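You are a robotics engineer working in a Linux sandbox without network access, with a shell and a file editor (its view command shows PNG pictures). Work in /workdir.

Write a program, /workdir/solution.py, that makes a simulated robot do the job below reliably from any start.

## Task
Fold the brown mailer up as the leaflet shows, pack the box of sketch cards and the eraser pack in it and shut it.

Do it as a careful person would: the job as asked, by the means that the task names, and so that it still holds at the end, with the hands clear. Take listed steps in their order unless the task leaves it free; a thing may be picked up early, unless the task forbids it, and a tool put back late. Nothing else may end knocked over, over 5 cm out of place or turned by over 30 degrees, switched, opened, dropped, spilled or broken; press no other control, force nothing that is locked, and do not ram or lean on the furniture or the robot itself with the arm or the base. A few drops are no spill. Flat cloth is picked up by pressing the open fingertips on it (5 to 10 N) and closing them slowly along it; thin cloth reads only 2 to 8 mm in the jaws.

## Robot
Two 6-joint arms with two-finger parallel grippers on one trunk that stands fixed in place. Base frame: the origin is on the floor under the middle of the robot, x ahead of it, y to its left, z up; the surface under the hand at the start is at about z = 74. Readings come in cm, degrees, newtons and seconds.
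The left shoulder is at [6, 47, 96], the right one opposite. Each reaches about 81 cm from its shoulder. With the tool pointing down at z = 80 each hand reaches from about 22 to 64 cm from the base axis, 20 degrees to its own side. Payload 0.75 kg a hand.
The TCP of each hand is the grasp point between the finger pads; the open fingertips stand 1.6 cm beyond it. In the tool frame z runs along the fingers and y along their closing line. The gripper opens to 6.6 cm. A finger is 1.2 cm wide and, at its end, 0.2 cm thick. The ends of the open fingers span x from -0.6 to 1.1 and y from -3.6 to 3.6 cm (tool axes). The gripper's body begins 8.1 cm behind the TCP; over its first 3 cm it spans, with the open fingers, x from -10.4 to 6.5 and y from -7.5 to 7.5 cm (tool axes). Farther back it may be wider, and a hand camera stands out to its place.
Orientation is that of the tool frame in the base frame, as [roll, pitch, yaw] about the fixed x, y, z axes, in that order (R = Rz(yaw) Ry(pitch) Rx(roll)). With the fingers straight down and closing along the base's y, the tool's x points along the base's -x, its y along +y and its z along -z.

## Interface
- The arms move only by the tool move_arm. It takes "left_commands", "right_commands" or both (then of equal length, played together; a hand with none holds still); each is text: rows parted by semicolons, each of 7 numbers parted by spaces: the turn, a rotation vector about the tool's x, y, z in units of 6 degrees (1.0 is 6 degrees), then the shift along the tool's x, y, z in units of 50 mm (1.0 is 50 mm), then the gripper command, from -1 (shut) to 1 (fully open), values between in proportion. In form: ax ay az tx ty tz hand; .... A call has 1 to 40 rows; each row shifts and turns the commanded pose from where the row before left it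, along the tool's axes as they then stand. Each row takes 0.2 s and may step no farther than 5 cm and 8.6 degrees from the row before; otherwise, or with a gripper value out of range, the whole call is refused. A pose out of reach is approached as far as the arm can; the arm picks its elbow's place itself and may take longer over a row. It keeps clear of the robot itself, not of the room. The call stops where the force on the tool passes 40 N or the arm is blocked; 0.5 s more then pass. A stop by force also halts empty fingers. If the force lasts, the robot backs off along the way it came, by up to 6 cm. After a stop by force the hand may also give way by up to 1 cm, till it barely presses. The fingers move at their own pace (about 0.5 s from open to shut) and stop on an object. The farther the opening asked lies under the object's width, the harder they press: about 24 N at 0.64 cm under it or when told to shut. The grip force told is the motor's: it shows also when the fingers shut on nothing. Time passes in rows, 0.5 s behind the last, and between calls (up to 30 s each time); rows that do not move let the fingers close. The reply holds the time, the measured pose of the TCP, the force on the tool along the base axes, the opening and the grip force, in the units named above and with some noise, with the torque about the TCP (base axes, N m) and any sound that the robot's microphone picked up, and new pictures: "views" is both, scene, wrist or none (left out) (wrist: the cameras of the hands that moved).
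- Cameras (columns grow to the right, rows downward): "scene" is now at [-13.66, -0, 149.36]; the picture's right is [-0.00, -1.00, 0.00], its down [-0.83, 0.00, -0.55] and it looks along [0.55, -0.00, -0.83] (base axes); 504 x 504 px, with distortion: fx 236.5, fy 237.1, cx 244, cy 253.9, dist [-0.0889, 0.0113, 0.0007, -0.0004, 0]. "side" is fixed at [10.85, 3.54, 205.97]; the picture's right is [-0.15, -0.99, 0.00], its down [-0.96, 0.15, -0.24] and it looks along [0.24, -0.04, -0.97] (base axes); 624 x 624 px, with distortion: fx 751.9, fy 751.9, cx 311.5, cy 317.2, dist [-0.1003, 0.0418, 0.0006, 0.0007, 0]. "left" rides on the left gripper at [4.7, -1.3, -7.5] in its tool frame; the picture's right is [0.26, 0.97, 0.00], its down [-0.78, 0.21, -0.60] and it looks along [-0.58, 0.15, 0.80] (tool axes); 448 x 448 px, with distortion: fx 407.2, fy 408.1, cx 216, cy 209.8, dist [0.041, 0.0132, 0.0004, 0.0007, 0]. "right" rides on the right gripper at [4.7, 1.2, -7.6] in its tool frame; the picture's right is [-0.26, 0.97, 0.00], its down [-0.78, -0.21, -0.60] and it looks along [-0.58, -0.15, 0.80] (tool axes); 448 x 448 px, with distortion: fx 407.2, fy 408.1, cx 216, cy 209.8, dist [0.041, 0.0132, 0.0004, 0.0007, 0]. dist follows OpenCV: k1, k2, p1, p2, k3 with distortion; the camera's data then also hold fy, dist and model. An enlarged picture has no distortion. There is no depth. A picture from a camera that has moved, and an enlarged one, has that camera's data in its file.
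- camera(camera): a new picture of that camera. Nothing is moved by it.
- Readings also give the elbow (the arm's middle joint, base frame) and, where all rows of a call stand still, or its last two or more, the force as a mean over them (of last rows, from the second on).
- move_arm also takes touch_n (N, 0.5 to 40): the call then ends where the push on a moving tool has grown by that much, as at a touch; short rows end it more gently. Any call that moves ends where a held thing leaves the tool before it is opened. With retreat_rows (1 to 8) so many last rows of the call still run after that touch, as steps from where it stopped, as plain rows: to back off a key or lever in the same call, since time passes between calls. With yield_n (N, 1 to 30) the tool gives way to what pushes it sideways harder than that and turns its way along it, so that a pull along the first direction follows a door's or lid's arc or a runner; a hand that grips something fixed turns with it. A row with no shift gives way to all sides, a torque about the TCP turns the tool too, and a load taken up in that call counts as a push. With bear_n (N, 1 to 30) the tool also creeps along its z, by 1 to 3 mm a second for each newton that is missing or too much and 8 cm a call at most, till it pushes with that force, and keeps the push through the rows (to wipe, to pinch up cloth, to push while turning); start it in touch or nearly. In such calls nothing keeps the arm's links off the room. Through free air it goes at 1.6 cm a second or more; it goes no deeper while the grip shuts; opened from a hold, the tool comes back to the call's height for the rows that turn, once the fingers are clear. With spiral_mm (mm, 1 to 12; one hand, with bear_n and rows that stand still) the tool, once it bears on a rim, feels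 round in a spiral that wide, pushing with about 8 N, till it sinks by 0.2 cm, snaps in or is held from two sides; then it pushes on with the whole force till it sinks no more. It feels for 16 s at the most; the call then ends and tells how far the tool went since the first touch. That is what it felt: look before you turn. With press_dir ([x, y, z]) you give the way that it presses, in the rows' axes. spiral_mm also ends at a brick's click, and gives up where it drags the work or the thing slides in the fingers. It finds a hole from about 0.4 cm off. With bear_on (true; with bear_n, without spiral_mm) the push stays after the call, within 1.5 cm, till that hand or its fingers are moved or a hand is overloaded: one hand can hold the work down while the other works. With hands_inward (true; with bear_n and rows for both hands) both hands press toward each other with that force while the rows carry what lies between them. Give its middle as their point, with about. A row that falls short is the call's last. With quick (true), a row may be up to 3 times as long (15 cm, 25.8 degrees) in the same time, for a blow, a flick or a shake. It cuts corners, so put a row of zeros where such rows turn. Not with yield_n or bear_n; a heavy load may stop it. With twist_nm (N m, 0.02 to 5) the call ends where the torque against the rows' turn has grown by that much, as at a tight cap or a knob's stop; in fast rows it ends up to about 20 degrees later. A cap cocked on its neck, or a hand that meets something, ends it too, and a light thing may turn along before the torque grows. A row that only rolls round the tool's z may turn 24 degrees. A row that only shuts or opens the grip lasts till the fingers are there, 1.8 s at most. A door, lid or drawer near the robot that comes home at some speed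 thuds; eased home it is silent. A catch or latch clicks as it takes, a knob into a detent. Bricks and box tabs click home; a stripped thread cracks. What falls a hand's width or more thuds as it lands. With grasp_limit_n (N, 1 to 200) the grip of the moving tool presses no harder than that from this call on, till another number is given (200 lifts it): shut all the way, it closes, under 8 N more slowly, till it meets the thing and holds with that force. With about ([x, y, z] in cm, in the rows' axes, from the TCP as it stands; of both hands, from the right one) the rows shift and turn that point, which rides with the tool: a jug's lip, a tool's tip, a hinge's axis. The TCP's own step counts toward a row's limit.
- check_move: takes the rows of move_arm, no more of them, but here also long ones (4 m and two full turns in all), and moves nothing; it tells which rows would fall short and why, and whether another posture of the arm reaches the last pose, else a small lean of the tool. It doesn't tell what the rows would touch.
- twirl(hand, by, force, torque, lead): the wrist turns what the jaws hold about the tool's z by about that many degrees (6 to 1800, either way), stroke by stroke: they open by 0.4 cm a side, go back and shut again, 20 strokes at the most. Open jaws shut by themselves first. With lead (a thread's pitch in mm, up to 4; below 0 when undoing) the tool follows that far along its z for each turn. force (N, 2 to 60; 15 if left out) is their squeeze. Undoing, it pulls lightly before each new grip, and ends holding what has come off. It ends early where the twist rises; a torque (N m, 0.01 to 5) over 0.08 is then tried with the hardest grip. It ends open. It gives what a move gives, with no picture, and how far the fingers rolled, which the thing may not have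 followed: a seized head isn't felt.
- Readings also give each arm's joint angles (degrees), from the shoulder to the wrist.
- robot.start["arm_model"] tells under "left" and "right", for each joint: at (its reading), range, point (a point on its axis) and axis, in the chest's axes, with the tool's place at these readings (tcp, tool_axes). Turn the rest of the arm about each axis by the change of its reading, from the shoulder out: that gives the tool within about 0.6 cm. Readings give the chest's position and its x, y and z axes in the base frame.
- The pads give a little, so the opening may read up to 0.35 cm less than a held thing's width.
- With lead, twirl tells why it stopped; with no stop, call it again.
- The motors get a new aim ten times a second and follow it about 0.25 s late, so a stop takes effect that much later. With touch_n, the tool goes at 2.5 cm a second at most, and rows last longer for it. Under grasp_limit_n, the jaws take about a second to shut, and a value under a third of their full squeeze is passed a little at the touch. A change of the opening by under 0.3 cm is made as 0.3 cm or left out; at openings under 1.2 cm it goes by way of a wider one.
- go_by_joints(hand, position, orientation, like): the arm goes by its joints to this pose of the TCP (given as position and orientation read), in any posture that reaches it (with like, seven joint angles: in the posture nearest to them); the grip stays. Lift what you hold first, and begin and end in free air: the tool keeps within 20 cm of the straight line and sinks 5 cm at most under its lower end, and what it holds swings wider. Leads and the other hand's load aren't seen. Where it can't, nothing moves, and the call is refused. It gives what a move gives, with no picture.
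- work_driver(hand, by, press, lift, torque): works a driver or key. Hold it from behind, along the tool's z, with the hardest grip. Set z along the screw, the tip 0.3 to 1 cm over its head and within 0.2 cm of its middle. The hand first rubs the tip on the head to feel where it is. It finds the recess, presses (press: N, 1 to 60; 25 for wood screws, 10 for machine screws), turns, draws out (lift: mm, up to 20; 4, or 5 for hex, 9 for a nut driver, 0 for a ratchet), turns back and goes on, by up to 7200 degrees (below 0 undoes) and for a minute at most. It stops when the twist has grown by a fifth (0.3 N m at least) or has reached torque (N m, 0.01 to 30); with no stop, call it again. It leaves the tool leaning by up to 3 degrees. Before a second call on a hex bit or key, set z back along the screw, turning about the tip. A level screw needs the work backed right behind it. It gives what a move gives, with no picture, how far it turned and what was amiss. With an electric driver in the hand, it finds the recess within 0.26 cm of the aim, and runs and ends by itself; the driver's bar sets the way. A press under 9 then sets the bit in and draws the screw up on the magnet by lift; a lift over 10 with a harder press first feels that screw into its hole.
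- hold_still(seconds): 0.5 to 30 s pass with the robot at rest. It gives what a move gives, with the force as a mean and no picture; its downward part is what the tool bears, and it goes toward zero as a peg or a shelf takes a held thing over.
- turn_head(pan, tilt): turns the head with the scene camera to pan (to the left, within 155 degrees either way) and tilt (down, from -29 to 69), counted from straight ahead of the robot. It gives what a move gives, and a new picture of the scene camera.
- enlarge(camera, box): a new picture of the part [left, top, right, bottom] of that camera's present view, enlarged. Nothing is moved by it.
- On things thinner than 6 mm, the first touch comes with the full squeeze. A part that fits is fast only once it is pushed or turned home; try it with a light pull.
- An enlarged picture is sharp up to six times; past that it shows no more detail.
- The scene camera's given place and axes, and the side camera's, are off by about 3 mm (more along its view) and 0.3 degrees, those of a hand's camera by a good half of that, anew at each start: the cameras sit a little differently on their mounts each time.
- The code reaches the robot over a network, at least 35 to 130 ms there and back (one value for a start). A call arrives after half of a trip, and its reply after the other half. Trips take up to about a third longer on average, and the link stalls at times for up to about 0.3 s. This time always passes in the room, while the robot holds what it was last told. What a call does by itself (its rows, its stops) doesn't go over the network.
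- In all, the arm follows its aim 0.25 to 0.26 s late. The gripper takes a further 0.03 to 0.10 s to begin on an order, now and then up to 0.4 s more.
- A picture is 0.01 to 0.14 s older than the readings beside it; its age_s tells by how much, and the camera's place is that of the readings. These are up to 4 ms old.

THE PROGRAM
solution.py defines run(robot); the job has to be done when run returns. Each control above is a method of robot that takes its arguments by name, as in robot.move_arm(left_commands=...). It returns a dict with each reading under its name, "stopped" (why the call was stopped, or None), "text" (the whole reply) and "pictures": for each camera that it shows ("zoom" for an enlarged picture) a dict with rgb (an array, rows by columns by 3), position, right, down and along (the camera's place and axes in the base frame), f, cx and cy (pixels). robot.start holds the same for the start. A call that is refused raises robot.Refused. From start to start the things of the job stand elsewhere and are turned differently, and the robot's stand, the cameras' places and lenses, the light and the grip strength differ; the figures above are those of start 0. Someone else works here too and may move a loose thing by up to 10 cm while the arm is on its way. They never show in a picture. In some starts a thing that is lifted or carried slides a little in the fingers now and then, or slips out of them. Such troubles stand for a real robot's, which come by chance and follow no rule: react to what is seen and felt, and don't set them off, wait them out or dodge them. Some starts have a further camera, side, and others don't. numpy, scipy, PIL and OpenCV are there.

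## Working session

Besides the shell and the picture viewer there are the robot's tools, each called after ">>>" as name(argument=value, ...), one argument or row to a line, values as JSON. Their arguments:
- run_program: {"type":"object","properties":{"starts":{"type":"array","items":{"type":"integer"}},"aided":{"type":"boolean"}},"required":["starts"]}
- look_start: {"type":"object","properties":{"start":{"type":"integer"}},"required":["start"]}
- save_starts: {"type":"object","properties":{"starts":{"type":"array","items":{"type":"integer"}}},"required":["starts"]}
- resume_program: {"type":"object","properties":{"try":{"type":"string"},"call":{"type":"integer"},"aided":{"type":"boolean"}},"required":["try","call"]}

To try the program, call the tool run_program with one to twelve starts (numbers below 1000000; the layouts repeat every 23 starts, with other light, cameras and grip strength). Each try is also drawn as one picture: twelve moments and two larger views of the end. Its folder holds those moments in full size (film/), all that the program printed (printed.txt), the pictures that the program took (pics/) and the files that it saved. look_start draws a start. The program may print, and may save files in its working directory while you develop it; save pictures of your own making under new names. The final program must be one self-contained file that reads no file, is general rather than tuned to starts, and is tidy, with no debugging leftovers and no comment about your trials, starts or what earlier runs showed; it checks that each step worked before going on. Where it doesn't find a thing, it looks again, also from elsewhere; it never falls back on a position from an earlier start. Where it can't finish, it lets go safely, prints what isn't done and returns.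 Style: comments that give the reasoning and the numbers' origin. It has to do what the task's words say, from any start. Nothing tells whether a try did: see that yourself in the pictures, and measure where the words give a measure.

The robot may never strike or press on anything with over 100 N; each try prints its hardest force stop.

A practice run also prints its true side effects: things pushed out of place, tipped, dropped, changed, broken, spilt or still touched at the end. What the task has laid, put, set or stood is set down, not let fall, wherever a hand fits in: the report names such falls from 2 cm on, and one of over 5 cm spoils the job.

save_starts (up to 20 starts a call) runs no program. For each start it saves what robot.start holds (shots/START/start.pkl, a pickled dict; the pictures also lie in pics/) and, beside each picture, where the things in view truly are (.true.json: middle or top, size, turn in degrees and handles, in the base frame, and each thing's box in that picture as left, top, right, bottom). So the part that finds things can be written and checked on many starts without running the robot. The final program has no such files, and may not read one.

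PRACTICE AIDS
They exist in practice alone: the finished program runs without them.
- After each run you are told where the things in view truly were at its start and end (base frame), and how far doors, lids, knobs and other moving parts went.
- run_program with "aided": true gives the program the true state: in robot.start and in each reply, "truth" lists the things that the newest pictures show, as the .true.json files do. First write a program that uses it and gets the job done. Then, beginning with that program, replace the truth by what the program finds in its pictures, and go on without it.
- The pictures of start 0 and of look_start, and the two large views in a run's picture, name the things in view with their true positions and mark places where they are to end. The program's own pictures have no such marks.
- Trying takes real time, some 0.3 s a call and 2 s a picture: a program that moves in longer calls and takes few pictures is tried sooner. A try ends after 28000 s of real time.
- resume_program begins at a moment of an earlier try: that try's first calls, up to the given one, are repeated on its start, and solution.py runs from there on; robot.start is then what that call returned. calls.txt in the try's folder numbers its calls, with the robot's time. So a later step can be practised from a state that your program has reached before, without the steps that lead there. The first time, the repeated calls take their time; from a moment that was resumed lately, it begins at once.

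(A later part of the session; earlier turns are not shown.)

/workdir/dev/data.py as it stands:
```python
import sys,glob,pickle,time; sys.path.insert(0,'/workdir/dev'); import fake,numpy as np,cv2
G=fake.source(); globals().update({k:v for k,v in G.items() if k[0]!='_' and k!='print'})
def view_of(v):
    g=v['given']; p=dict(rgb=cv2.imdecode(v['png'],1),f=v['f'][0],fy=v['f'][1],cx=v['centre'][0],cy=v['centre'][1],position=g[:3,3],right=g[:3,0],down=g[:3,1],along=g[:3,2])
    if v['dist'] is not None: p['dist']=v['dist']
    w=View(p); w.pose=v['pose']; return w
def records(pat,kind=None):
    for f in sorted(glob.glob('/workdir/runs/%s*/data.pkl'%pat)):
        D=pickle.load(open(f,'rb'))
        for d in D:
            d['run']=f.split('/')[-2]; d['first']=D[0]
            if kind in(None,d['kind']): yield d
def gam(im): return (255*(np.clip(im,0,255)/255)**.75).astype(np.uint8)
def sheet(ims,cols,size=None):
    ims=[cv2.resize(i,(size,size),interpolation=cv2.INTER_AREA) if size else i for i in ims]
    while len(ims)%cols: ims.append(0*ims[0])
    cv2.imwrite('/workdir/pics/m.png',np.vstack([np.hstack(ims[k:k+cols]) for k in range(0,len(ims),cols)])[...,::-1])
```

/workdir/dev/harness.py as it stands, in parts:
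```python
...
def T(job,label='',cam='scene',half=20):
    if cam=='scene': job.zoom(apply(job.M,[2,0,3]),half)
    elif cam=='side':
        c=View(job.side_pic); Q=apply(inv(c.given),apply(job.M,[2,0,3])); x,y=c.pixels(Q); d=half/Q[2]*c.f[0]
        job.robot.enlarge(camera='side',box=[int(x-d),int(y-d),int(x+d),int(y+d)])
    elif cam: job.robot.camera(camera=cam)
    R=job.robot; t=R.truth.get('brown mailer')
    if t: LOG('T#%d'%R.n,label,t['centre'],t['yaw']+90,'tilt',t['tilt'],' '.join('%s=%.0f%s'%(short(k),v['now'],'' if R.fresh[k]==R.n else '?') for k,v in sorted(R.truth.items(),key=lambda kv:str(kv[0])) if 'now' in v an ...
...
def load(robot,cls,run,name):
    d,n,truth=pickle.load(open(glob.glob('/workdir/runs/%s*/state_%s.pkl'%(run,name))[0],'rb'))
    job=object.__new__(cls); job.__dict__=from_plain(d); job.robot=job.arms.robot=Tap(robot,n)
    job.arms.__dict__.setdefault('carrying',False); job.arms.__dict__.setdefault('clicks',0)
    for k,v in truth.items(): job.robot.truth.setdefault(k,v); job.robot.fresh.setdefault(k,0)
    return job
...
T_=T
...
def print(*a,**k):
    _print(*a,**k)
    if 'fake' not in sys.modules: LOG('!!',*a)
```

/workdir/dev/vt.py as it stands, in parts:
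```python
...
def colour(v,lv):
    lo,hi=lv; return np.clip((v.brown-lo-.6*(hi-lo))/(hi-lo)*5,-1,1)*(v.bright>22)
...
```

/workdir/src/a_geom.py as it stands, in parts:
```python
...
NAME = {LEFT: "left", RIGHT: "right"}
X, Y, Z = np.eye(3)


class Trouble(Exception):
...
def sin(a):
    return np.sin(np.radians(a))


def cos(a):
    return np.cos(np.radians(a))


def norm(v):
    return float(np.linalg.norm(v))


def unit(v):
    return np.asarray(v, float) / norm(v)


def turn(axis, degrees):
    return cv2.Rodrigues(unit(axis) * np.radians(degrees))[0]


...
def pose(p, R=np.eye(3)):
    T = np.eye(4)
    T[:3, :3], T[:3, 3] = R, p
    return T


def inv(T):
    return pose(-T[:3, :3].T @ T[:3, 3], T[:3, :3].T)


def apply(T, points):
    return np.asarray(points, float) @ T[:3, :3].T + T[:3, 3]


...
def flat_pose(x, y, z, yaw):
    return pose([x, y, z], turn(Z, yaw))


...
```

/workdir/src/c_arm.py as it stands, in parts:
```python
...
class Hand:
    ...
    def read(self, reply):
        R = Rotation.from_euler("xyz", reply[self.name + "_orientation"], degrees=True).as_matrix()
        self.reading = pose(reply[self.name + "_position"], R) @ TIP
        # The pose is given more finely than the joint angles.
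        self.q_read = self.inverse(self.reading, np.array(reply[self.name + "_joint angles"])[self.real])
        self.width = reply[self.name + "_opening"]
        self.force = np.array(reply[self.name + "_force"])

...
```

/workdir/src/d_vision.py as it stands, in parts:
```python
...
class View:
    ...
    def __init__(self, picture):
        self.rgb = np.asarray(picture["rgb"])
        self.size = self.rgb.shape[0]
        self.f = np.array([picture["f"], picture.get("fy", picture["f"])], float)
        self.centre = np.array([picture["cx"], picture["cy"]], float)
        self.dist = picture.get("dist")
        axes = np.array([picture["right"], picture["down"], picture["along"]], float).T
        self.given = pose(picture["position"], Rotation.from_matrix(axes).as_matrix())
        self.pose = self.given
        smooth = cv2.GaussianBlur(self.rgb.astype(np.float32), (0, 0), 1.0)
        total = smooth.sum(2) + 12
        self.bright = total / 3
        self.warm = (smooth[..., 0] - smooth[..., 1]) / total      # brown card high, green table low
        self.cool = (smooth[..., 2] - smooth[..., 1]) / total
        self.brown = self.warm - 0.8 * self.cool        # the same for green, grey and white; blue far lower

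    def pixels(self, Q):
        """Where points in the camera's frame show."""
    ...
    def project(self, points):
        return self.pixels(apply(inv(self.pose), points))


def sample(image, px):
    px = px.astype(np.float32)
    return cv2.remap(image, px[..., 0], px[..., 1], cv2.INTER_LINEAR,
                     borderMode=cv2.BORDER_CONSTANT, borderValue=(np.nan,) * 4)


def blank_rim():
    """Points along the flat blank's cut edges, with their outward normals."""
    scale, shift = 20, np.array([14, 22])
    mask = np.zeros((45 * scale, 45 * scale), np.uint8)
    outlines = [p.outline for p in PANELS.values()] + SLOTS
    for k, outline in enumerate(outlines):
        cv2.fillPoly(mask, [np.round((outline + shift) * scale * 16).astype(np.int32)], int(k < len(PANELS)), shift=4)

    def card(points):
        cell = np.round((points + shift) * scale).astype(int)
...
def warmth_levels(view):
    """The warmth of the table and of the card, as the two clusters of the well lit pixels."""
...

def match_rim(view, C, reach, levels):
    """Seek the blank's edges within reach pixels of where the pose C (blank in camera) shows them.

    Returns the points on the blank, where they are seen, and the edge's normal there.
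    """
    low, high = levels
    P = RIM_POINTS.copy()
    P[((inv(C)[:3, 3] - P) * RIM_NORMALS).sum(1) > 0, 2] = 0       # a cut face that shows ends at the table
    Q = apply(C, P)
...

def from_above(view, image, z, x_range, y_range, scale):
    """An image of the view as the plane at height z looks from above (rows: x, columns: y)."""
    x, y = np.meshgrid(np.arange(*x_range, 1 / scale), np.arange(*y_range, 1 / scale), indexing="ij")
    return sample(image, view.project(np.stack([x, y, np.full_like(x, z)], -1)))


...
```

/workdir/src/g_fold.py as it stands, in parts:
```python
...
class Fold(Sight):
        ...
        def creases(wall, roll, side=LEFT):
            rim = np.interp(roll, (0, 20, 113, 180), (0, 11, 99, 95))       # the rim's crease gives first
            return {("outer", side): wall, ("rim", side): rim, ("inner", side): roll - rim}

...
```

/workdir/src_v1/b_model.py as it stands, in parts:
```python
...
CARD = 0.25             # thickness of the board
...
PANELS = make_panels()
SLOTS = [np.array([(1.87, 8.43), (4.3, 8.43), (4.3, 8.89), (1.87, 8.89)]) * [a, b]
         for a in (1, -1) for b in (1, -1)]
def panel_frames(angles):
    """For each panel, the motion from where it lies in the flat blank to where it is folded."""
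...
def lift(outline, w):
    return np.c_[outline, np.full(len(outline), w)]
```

View /workdir/pics/m.png

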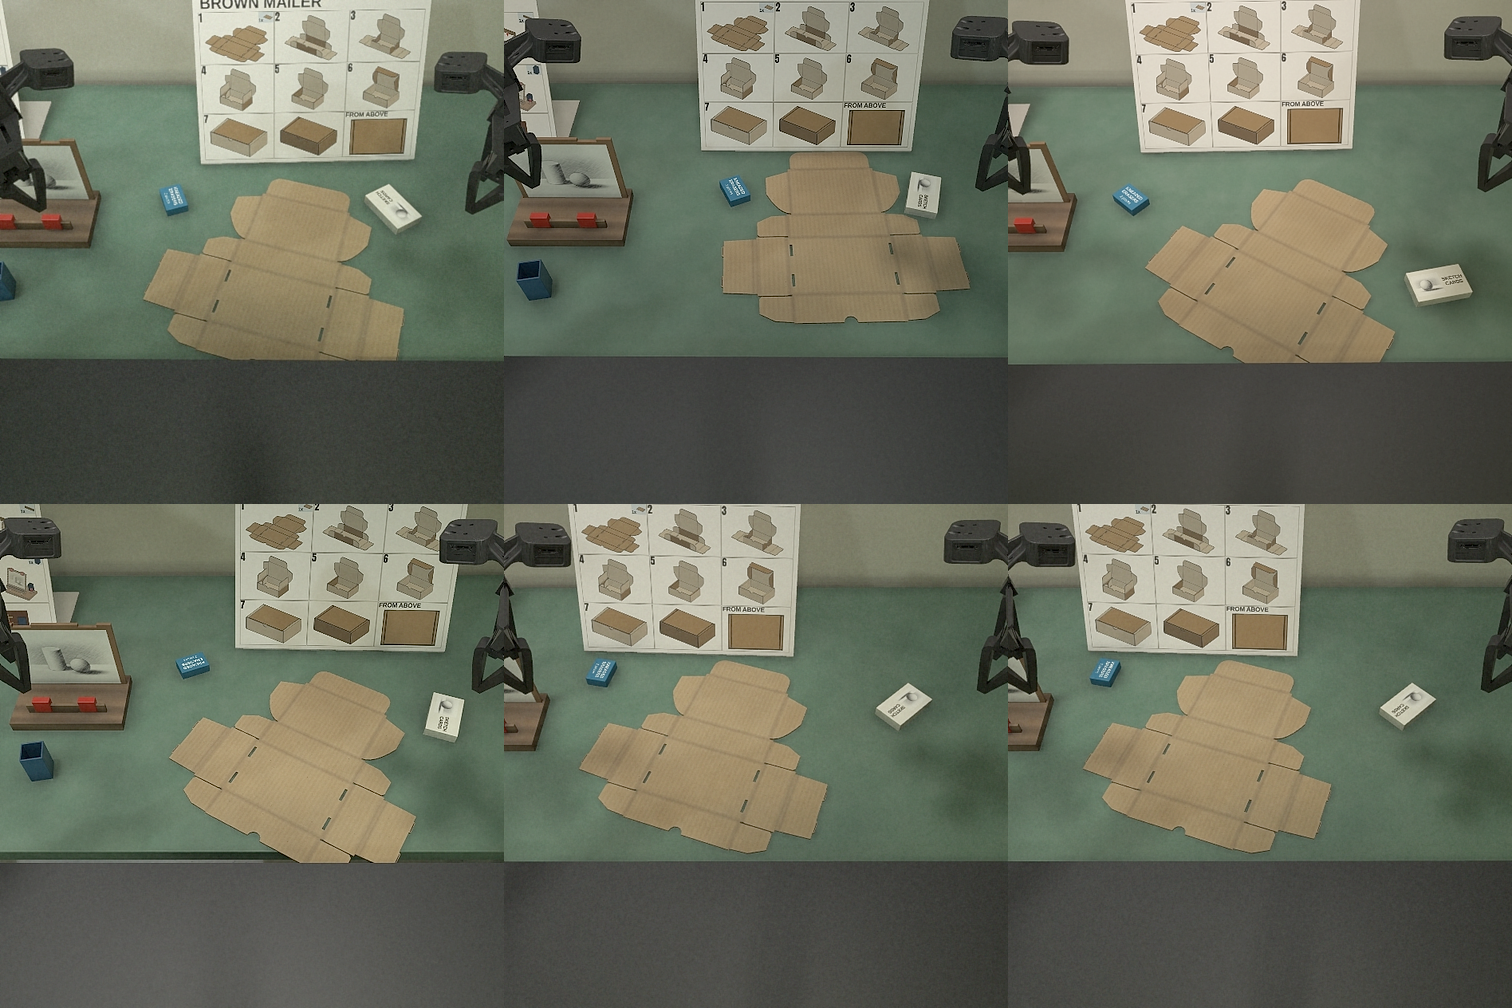

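```bash
cd /workdir; cat > /tmp/t4.py <<'EOF'
exec(open('/workdir/dev/vt.py').read())
R=[d for d in records('05','find')]
sheet([gam(view_of(R[k]['views'][j]).rgb) for k,j in ((1,0),(4,0),(19,0),(35,0),(1,1),(4,1),(19,1),(35,1),(6,1),(31,1),(33,1),(45,1))],4,380)
import json
for k in range(12):
    f=glob.glob('/workdir/shots/%d/pics/*scene.true.json'%k)[0]; T_=json.load(open(f)); T_=T_ if isinstance(T_,list) else T_.get('things',T_)
    if k==0: print([t['name'] for t in T_])
EOF
python3 /tmp/t4.py
```

```text
['brown mailer', 'box of sketch cards', 'brown mailer inside', 'eraser pack', 'brown mailer left outer wall', 'brown mailer left wall top', 'brown mailer left inner wall', 'brown mailer left front ear', 'brown mailer left back ear', 'brown mailer front wall', 'brown mailer back wall', 'brown mailer left lid wing', 'brown mailer right outer wall', 'brown mailer right wall top', 'brown mailer right front ear', 'brown mailer lid']
```

View /workdir/pics/m.png

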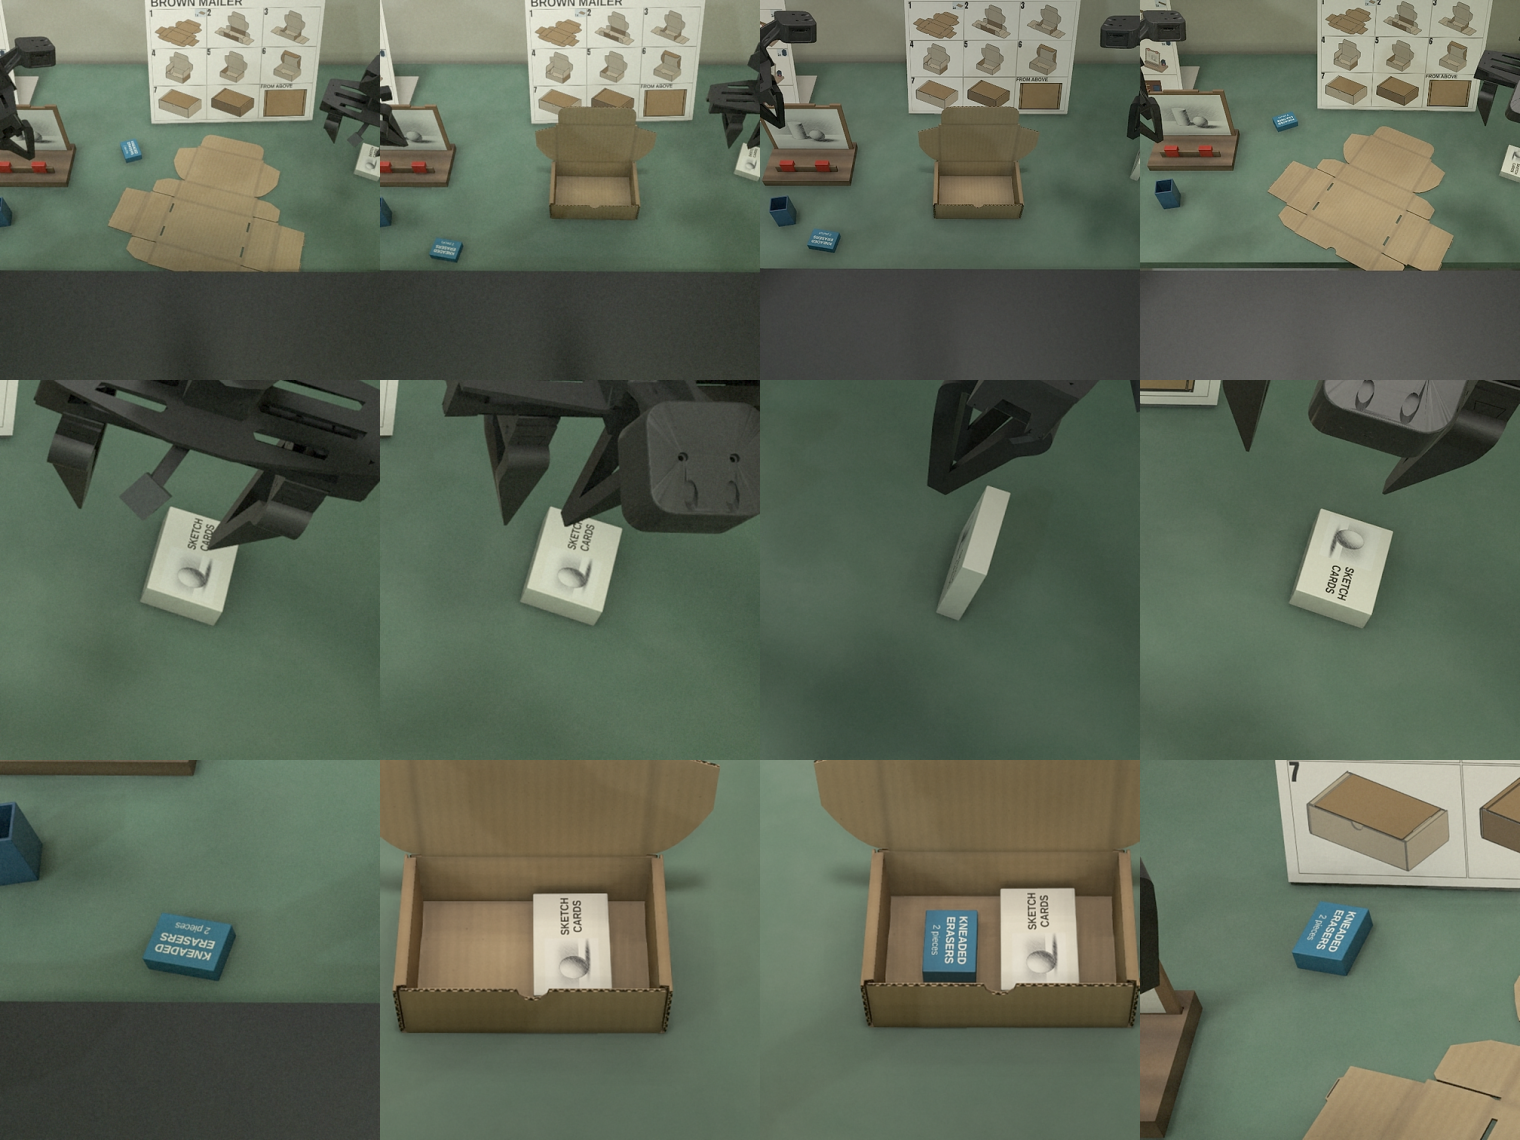

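```bash
cd /workdir; python3 - <<'EOF'
s=open('src/d_vision.py').read()
s=s.replace('''        self.cool = (smooth[..., 2] - smooth[..., 1]) / total
        self.brown = self.warm - 0.8 * self.cool        # the same for green, grey and white; blue far lower
''','''        self.cool = (smooth[..., 2] - smooth[..., 1]) / total
        self.brown = self.warm - 0.8 * self.cool        # high for card alone: green, grey and white come out alike
''')
s=s.replace('''def match_rim(view, C, reach, levels):''','''class Palette:
    """The colours of table and card in one camera, from a view of the flat blank; each camera has its own cast."""

    def __init__(self, view):
        lit = view.bright > 0.5 * np.percentile(view.bright, 70)
        table, card = (lit & (np.abs(view.warm - level) < 0.02) for level in warmth_levels(view))
        self.warm, self.cool, self.bright, self.brown = (
            float(np.median(image[table])) for image in (view.warm, view.cool, view.bright, view.brown))
        self.card_brown = float(np.median(view.brown[card])) - self.brown

    def card(self, view):
        """1 where the view shows card (or wood), -1 where not."""
        return np.clip(5 * ((view.brown - self.brown) / self.card_brown - 0.6), -1, 1)

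    def tinted(self, view, tint=(0.0, 0.0), within=0.04):
        """The same for a colour that differs from the table's by tint in warmth and coolness."""
        off = np.hypot(view.warm - self.warm - tint[0], view.cool - self.cool - tint[1])
        return np.clip(3 * (1 - off / within), -1, 1)

    def clear(self, view):
        """Where no part of the robot, which is dark and grey, hides the work."""
        robot = (view.bright < 0.85 * self.bright) & (self.tinted(view, GREY, 0.05) > 0) | (view.bright < 0.2 * self.bright)
        robot = cv2.morphologyEx(robot.astype(np.uint8), cv2.MORPH_OPEN, np.ones((7, 7)))
        return cv2.dilate(robot, np.ones((7, 7))) == 0


GREY = (0.075, 0.04)        # the tint of grey and white things


def match_rim(view, C, reach, levels):''')
open('src/d_vision.py','w').write(s)
EOF
cat > /tmp/t5.py <<'EOF'
exec(open('/workdir/dev/vt.py').read())
R=[d for d in records('05','find')]
L={}
for d in records('05','look'): L.setdefault(d['run'],d)
ims=[]
for k,j in ((1,0),(19,0),(35,0),(45,0),(1,1),(19,1),(6,1),(33,1)):
    d=R[k]; P=Palette(view_of(L[d['run']]['views'][1])); v=view_of(d['views'][j]); print(vars(P))
    w=P.tinted(v,(.075,.025),.045)*(v.bright>1.1*P.bright); b=P.tinted(v,(-.12,.155),.11)
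    im=np.dstack([(P.card(v)>0)*160+(w>0)*255,(w>0)*255+(P.tinted(v)>0)*90,(b>0)*np.clip(v.bright/P.bright*230,0,255)+(w>0)*255]); im[~P.clear(v)]=(255,0,255)
    ims.append(np.clip(im,0,255).astype(np.uint8))
sheet(ims,4,380)
EOF
python3 /tmp/t5.py
```

```text
{'warm': -0.08896292746067047, 'cool': -0.07996270805597305, 'bright': 84.32421112060547, 'brown': -0.024517590180039406, 'card_brown': 0.16076000966131687}
{'warm': -0.08335699141025543, 'cool': -0.07554677128791809, 'bright': 65.7519760131836, 'brown': -0.023590723052620888, 'card_brown': 0.16302248276770115}
{'warm': -0.08169092237949371, 'cool': -0.07864701002836227, 'bright': 85.42252349853516, 'brown': -0.018430238589644432, 'card_brown': 0.16165339015424252}
{'warm': -0.0773177370429039, 'cool': -0.07715900242328644, 'bright': 82.01144409179688, 'brown': -0.015676341950893402, 'card_brown': 0.16074802726507187}
{'warm': -0.08896292746067047, 'cool': -0.07996270805597305, 'bright': 84.32421112060547, 'brown': -0.024517590180039406, 'card_brown': 0.16076000966131687}
{'warm': -0.08335699141025543, 'cool': -0.07554677128791809, 'bright': 65.7519760131836, 'brown': -0.023590723052620888, 'card_brown': 0.16302248276770115}
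{'warm': -0.08896292746067047, 'cool': -0.07996270805597305, 'bright': 84.32421112060547, 'brown': -0.024517590180039406, 'card_brown': 0.16076000966131687}
{'warm': -0.0680394321680069, 'cool': -0.07553140819072723, 'bright': 88.47328186035156, 'brown': -0.007720924913883209, 'card_brown': 0.16072993725538254}
```

View /workdir/pics/m.png

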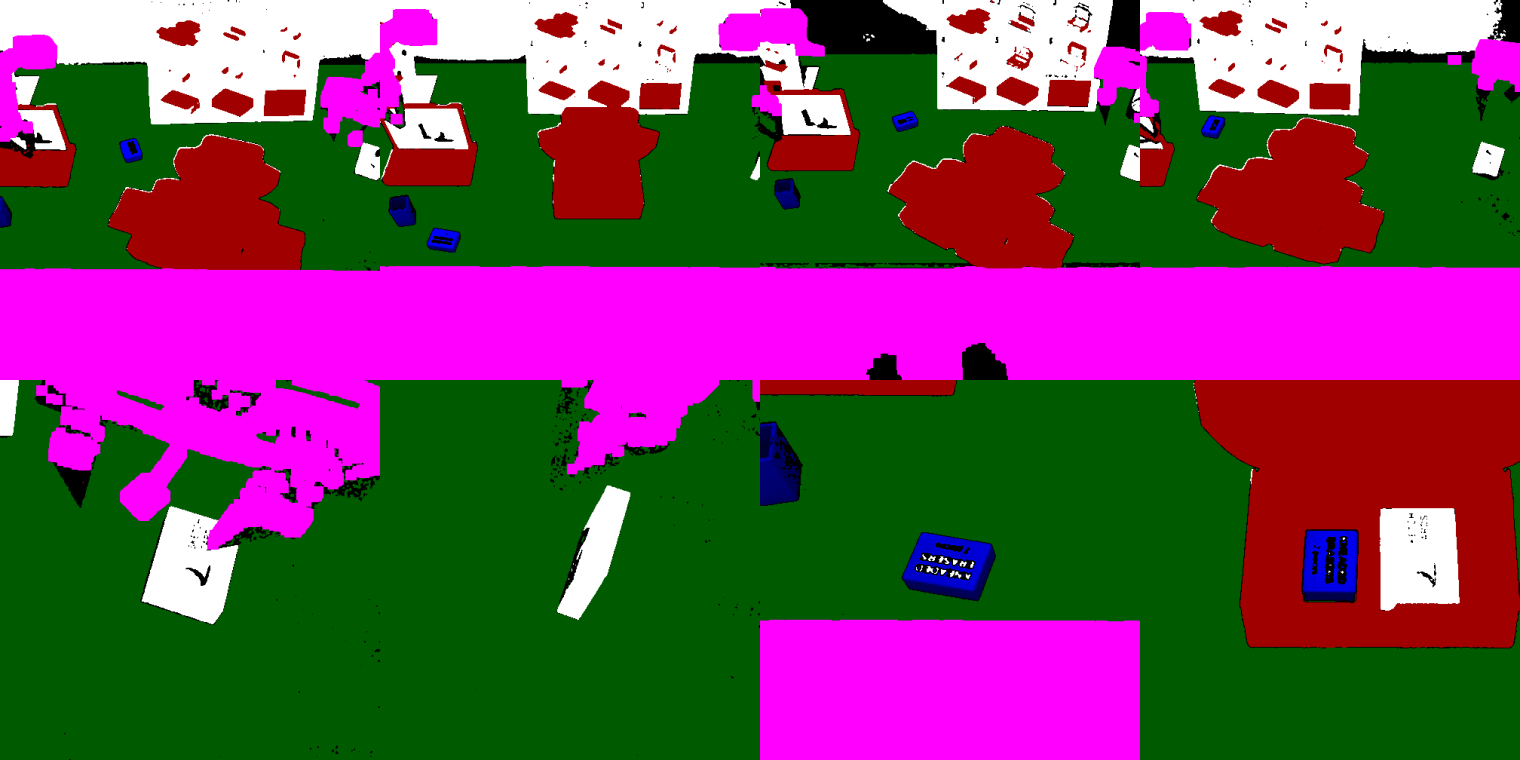

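```bash
cd /workdir; python3 - <<'EOF'
s=open('src/d_vision.py').read()
a=s.index("    def clear(self, view):"); b=s.index("def match_rim(")
s=s[:a]+'''    def clear(self, view):
        """Where no part of the robot, which is grey or nearly black, hides the work."""
        light = view.bright / self.bright
        robot = (light < 0.85) & (self.tinted(view, GREY, 0.05) > 0) | (light < 0.45) & (self.tinted(view, GREY, 0.09) > 0)
        robot = cv2.morphologyEx((robot & (self.card(view) < 0)).astype(np.uint8), cv2.MORPH_OPEN, np.ones((7, 7)))
        return cv2.dilate(robot, np.ones((7, 7))) == 0


'''+s[b:]
s=s.replace('''class Palette:''','''GREY = (0.075, 0.035)       # how grey and white things differ from the table, in warmth and coolness
BLUE = (-0.12, 0.155)       # and how the eraser pack does


class Palette:''')
a=s.index("def from_above(")
s=s[:a]+'''GRID = 0.4          # cell size of maps of the table
GRID_X, GRID_Y = np.meshgrid(np.arange(-10, 105, GRID), np.arange(-75, 75, GRID), indexing="ij")


def from_above(view, image, z=TABLE):
    """An image of the view as a map of the plane at height z."""
    return np.nan_to_num(sample(image.astype(np.float32), view.project(np.dstack([GRID_X, GRID_Y, 0 * GRID_X + z]))))


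def seek(seen, outlines, yaws):
    """Try a flat shape at every place of a map, and at some turns; a band of 2 cm round it must not show its colour.

    Returns the best pose and its score, which is 1 where all agrees.
    """
    half, best = int(np.linalg.norm(np.vstack(outlines), axis=1).max() / GRID) + 6, (None, -np.inf)
    for yaw in yaws:
        drawn = np.zeros((2 * half + 1,) * 2, np.float32)
        for outline in outlines:
            px = (outline @ turn(Z, yaw)[:2, :2].T / GRID + half)[:, ::-1]
            cv2.fillPoly(drawn, [np.round(px).astype(np.int32)], 1)
        score = cv2.matchTemplate(seen, (2 * drawn - cv2.dilate(drawn, np.ones((11, 11)))) / drawn.sum(), cv2.TM_CCORR)
        cell = tuple(np.add(np.unravel_index(score.argmax(), score.shape), half))
        if score.max() > best[1]:
            best = flat_pose(GRID_X[cell], GRID_Y[cell], TABLE, yaw), float(score.max())
    return best


'''
open('src/d_vision.py','w').write(s)

s=open('src/a_geom.py').read()
s=s.replace('''X, Y, Z = np.eye(3)
''','''X, Y, Z = np.eye(3)
TABLE = 74.0                            # height of the table top
''')
open('src/a_geom.py','w').write(s)
EOF
cat > src/d_w_fit.py <<'EOF'
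# ---------------------------------------------------------------------------
# Fitting the half folded mailer, and the things to be packed, to a picture
# ---------------------------------------------------------------------------

NAMES = list(PANELS)
CREASES = NAMES[1:]
OUTLINES = [(k, PANELS[name].outline) for k, name in enumerate(NAMES)]
CHART_SCALE, CHART_SHIFT = 20, np.array([14, 23])


def chart_of_blank():
    """A map of the flat blank that holds each panel's number, and -1 beside them."""
    chart = np.full((46 * CHART_SCALE,) * 2, -1, np.int16)
    for k, outline in OUTLINES + [(-1, slot) for slot in SLOTS]:
        cv2.fillPoly(chart, [np.round((outline + CHART_SHIFT) * CHART_SCALE * 16).astype(np.int32)], k, shift=4)
    return chart


CHART = chart_of_blank()


def owner(points):
    cell = np.clip((points[..., :2] + CHART_SHIFT) * CHART_SCALE + 0.5, 0, len(CHART) - 1).astype(int)
    return CHART[cell[..., 1], cell[..., 0]]


def mailer_lines():
    """Short pieces of the cut edges (on both faces) and of the creases.

    Each has its panel, its middle, its span, and the normals of the two faces that meet in it.
    """
    pieces = []
    for k, outline in OUTLINES + [(0, slot) for slot in SLOTS]:
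        corners = lift(outline, CARD / 2)
        for a, b in zip(corners, np.roll(corners, -1, 0)):
            count = int(np.ceil(norm(b - a) / 0.8))
            for p in a + (b - a) * ((np.arange(count) + 0.5) / count)[:, None]:
                out = np.cross(unit(b - a), Z)
                out = out if owner(p - 0.1 * out) == k else -out
                beyond = owner(p + 0.1 * out)
                if beyond >= 0 and NAMES[beyond] == PANELS[NAMES[k]].parent:
                    pieces.append((k, p, (b - a) / count, Z, -Z, True))
                elif beyond < 0 or PANELS[NAMES[beyond]].parent != NAMES[k]:
                    pieces += [(k, p + face * CARD / 2, (b - a) / count, face, out, False) for face in (Z, -Z)]
    return [np.array(column) for column in zip(*pieces)]


LINE_PANEL, LINE_MIDDLE, LINE_SPAN, LINE_FACE, LINE_OUT, LINE_IS_CREASE = mailer_lines()


def frames_of(M, angles):
    return M @ np.array(list(panel_frames(angles).values()))


def outlines_of(frames):
    return [apply(frames[k], lift(outline, CARD / 2)) for k, outline in OUTLINES]


def hidden(frames, eye, points):
    """Whether a panel lies between the eye and each point."""
    R, t = frames[:, :3, :3], frames[:, None, :3, 3]
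    start, way = (points - t) @ R, (eye - points) @ R
    share = (CARD / 2 - start[..., 2]) / (way[..., 2] + 1e-9)
    met = owner(start + share[..., None] * way) == np.arange(len(frames))[:, None]
    return (met & (share * np.linalg.norm(eye - points, axis=1) > 0.3)).any(0)


class Evidence:
    """What a view says about a shape: where it has edges of each direction, and where the shape's colour.

    Scores count the cm of edge and the square cm of area that agree with the picture, less those that do not.
    """
    TURNS = 12

    def __init__(self, view, colour, known, point):
        self.view, self.eye = view, view.pose[:3, 3]
        self.scale = view.f[0] / apply(inv(view.pose), point)[2]        # pixels to a cm
        self.colour = cv2.resize((colour * known).astype(np.float32), None, fx=0.5, fy=0.5, interpolation=cv2.INTER_AREA)
        slopes = [[cv2.Sobel(image, cv2.CV_32F, *way) / 8 for way in ((1, 0), (0, 1))]
                  for image in (np.log(view.bright + 10), 3 * view.brown)]
        self.sharp = []
        for a in np.arange(self.TURNS) * 180 / self.TURNS:
            across = np.sqrt(sum((gx * sin(a) - gy * cos(a)) ** 2 for gx, gy in slopes))
            across = np.maximum(0, across - 0.8 * cv2.GaussianBlur(across, (0, 0), 4))     # drops soft shadows
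            self.sharp.append(((across / (across + 0.04) - 0.2) * known).astype(np.float32))
        self.soften(1.5)

    def soften(self, pixels):
        self.edges = np.array([cv2.GaussianBlur(image, (0, 0), pixels).ravel() for image in self.sharp])

    def lines(self, ends):
        """The lines are drawn into one image, so that an edge counts once however many of them lie on it."""
        px = self.view.sixteenths(ends)
        turns = np.round(np.arctan2(*(px[:, 1] - px[:, 0]).T[::-1]) / np.pi * self.TURNS) % self.TURNS
        drawn = np.zeros((self.view.size,) * 2, np.uint8)
        for k in np.unique(turns):
            cv2.polylines(drawn, px[turns == k], False, int(k) + 1, 2, shift=4)
        at = np.flatnonzero(drawn > 0)
        return float(self.edges[drawn.ravel()[at] - 1, at].sum()) / self.scale / 2

    def area(self, outlines):
        return float(self.colour[self.view.covered(outlines, 0.5)].sum()) * 4 / self.scale ** 2

    def left_over(self, outlines):
        """The area of the shape's colour that lies well outside the outlines."""
        near = cv2.dilate(self.view.covered(outlines, 0.5).astype(np.uint8), np.ones((2 * int(0.2 * self.scale) + 1,) * 2))
        return float((self.colour[near == 0] > 0.5).sum()) * 4 / self.scale ** 2


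def climb(score, x, strides, rounds):
    """Change one number at a time for as long as the score rises; each round halves the strides."""
    x = np.array(x, float)
    best = score(x)
    for share in 0.5 ** np.arange(rounds):
        for _ in range(6):
            before = best
            for stride in np.diag(strides) * share:
                for way in (stride, -stride):
                    reached = best
                    for _ in range(12):
                        tried = score(x + way)
                        if tried <= best:
                            break
                        x, best = x + way, tried
                    if best > reached:
                        break
            if best < before + 0.3:
                break
    return x, best


def moved(M, x):
    return M @ flat_pose(x[0], x[1], 0, x[2])


def mailer_score(evidence, M, angles):
    frames = frames_of(M, angles)
    R, t = frames[LINE_PANEL, :3, :3], frames[LINE_PANEL, :3, 3]
    middles, spans = np.einsum("nij,nj->ni", R, LINE_MIDDLE) + t, np.einsum("nij,nj->ni", R, LINE_SPAN)
    sight = np.einsum("nij,ni->nj", R, evidence.eye - middles)
    bent = np.abs([angles.get(name, 0) for name in NAMES]) > 25       # a flatter crease hardly shows
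    shown = (bent[LINE_PANEL] | ~LINE_IS_CREASE) & (((sight * LINE_FACE).sum(1) > 0) | ((sight * LINE_OUT).sum(1) > 0))
    shown[shown] = ~hidden(frames, evidence.eye, middles[shown])
    ends = np.stack([middles - spans / 2, middles + spans / 2], 1)[shown]
    return evidence.lines(ends) + 0.7 * evidence.area(outlines_of(frames))


def fit_pose(evidence, M, angles):
    """The mailer's rough pose, with its creases as they are, and what the score has gained by it."""
    evidence.soften(2.5)
    x, best = climb(lambda x: mailer_score(evidence, moved(M, x), angles), np.zeros(3), [1, 1, 3], 3)
    return moved(M, x), best - mailer_score(evidence, M, angles)


def fit_mailer(evidence, M, expected, creases):
    """The mailer's pose and angles. The creases named may have any angle, the others have changed little."""
    def score(M, angles):
        doubt = sum((0.06 if name in creases else 0.25) * min(abs(angles[name] - expected[name]), 25) for name in CREASES)
        return mailer_score(evidence, M, angles) - doubt

    def variants(angles, name, stride):
        """The narrow rim shows too little; it is taken to bend as much as the inner wall."""
        names = [name, ("rim", name[1])] if name[0] == "inner" else [name]
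        return [{**angles, **dict.fromkeys(names, a)} for a in range(-32 if "ear" in name[0] else 0, 106, stride)]

    def refine(M, angles, names, stride):
        x, best = climb(lambda x: score(moved(M, x), {**angles, **dict(zip(names, x[3:]))}),
                        [0, 0, 0] + [angles[name] for name in names],
                        stride * np.array([0.07, 0.07, 0.2] + [1] * len(names)), 2)
        return moved(M, x), {**angles, **dict(zip(names, x[3:]))}, best

    def scan(M, angles):
        """Try the first crease over its whole range, each time with the best angles for the others."""
        evidence.soften(1.5)
        states = variants(angles, creases[0], 5)
        for name in creases[1:]:
            states = [max(variants(state, name, 8), key=partial(score, M)) for state in states]
        states = sorted(states, key=partial(score, M))[-4:] + [angles]
        return max((refine(M, state, creases, 4) for state in states), key=lambda fit: fit[2])[:2]

    angles = expected
    for _ in range(3):
        M, before = fit_pose(evidence, M, angles)[0], angles
        if creases:
            M, angles = scan(M, angles)
        if max(abs(angles[name] - before[name]) for name in CREASES) < 12:
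            break
    for blur, stride in ((1.5, 3), (0.6, 1)):
        evidence.soften(blur)
        M, angles, _ = refine(M, angles, [name for name in CREASES if name[0] != "rim"], stride)
    return M, angles


CORNERS = np.array([(a, b, c) for a in (-0.5, 0.5) for b in (-0.5, 0.5) for c in (0, 1)])
FACES = np.array([(0, 1, 3, 2), (4, 6, 7, 5), (0, 4, 5, 1), (2, 3, 7, 6), (1, 5, 7, 3)])       # wound round the outward normal


def faces_of(A, size, eye):
    """The faces of a small box that are turned to the eye."""
    faces = apply(A, CORNERS * size)[FACES]
    return faces[(np.cross(faces[:, 1] - faces[:, 0], faces[:, 2] - faces[:, 1]) * (eye - faces[:, 0])).sum(1) > 0]


def fit_box(evidence, A, size):
    """A small box's pose on the plane that it lies on, from the guess A, and its score."""
    def score(x):
        faces = faces_of(moved(A, x), size, evidence.eye)
        ends = np.stack([faces, np.roll(faces, -1, 1)], 2).reshape(-1, 2, 3)
        return evidence.lines(ends) + evidence.area(faces)

    x = np.zeros(3)
    for blur, stride in ((3, 0.6), (1, 0.1)):
        evidence.soften(blur)
        x, best = climb(score, x, stride * np.array([1, 1, 12]), 3)
    return moved(A, x), best
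EOF
python3 - <<'EOF'
s=open('/workdir/src/d_vision.py').read()
s=s.replace('''        return self.pixels(apply(inv(self.pose), points))
''','''        return self.pixels(apply(inv(self.pose), points))

    def sixteenths(self, points, scale=1.0):
        """Pixels in the form that OpenCV draws with."""
        return np.round(np.clip((self.project(points) + 0.5) * scale - 0.5, -5e3, 5e3) * 16).astype(np.int32)

    def covered(self, outlines, scale=1.0):
        drawn = np.zeros((round(self.size * scale),) * 2, np.uint8)
        for outline in outlines:
            cv2.fillPoly(drawn, [self.sixteenths(outline, scale)], 1, shift=4)
        return drawn > 0

    def borrowed(self, other, mask):
        """A mask of another enlarged view from the same place, as it lies in this one."""
        K, L = (np.array([[v.f[0], 0, v.centre[0]], [0, v.f[1], v.centre[1]], [0, 0, 1]]) for v in (self, other))
        H = K @ self.given[:3, :3].T @ other.given[:3, :3] @ np.linalg.inv(L)
        return cv2.warpPerspective(mask.astype(np.uint8), H, (self.size, self.size)) > 0
''')
open('/workdir/src/d_vision.py','w').write(s)
EOF
```

```text
(no output)
```

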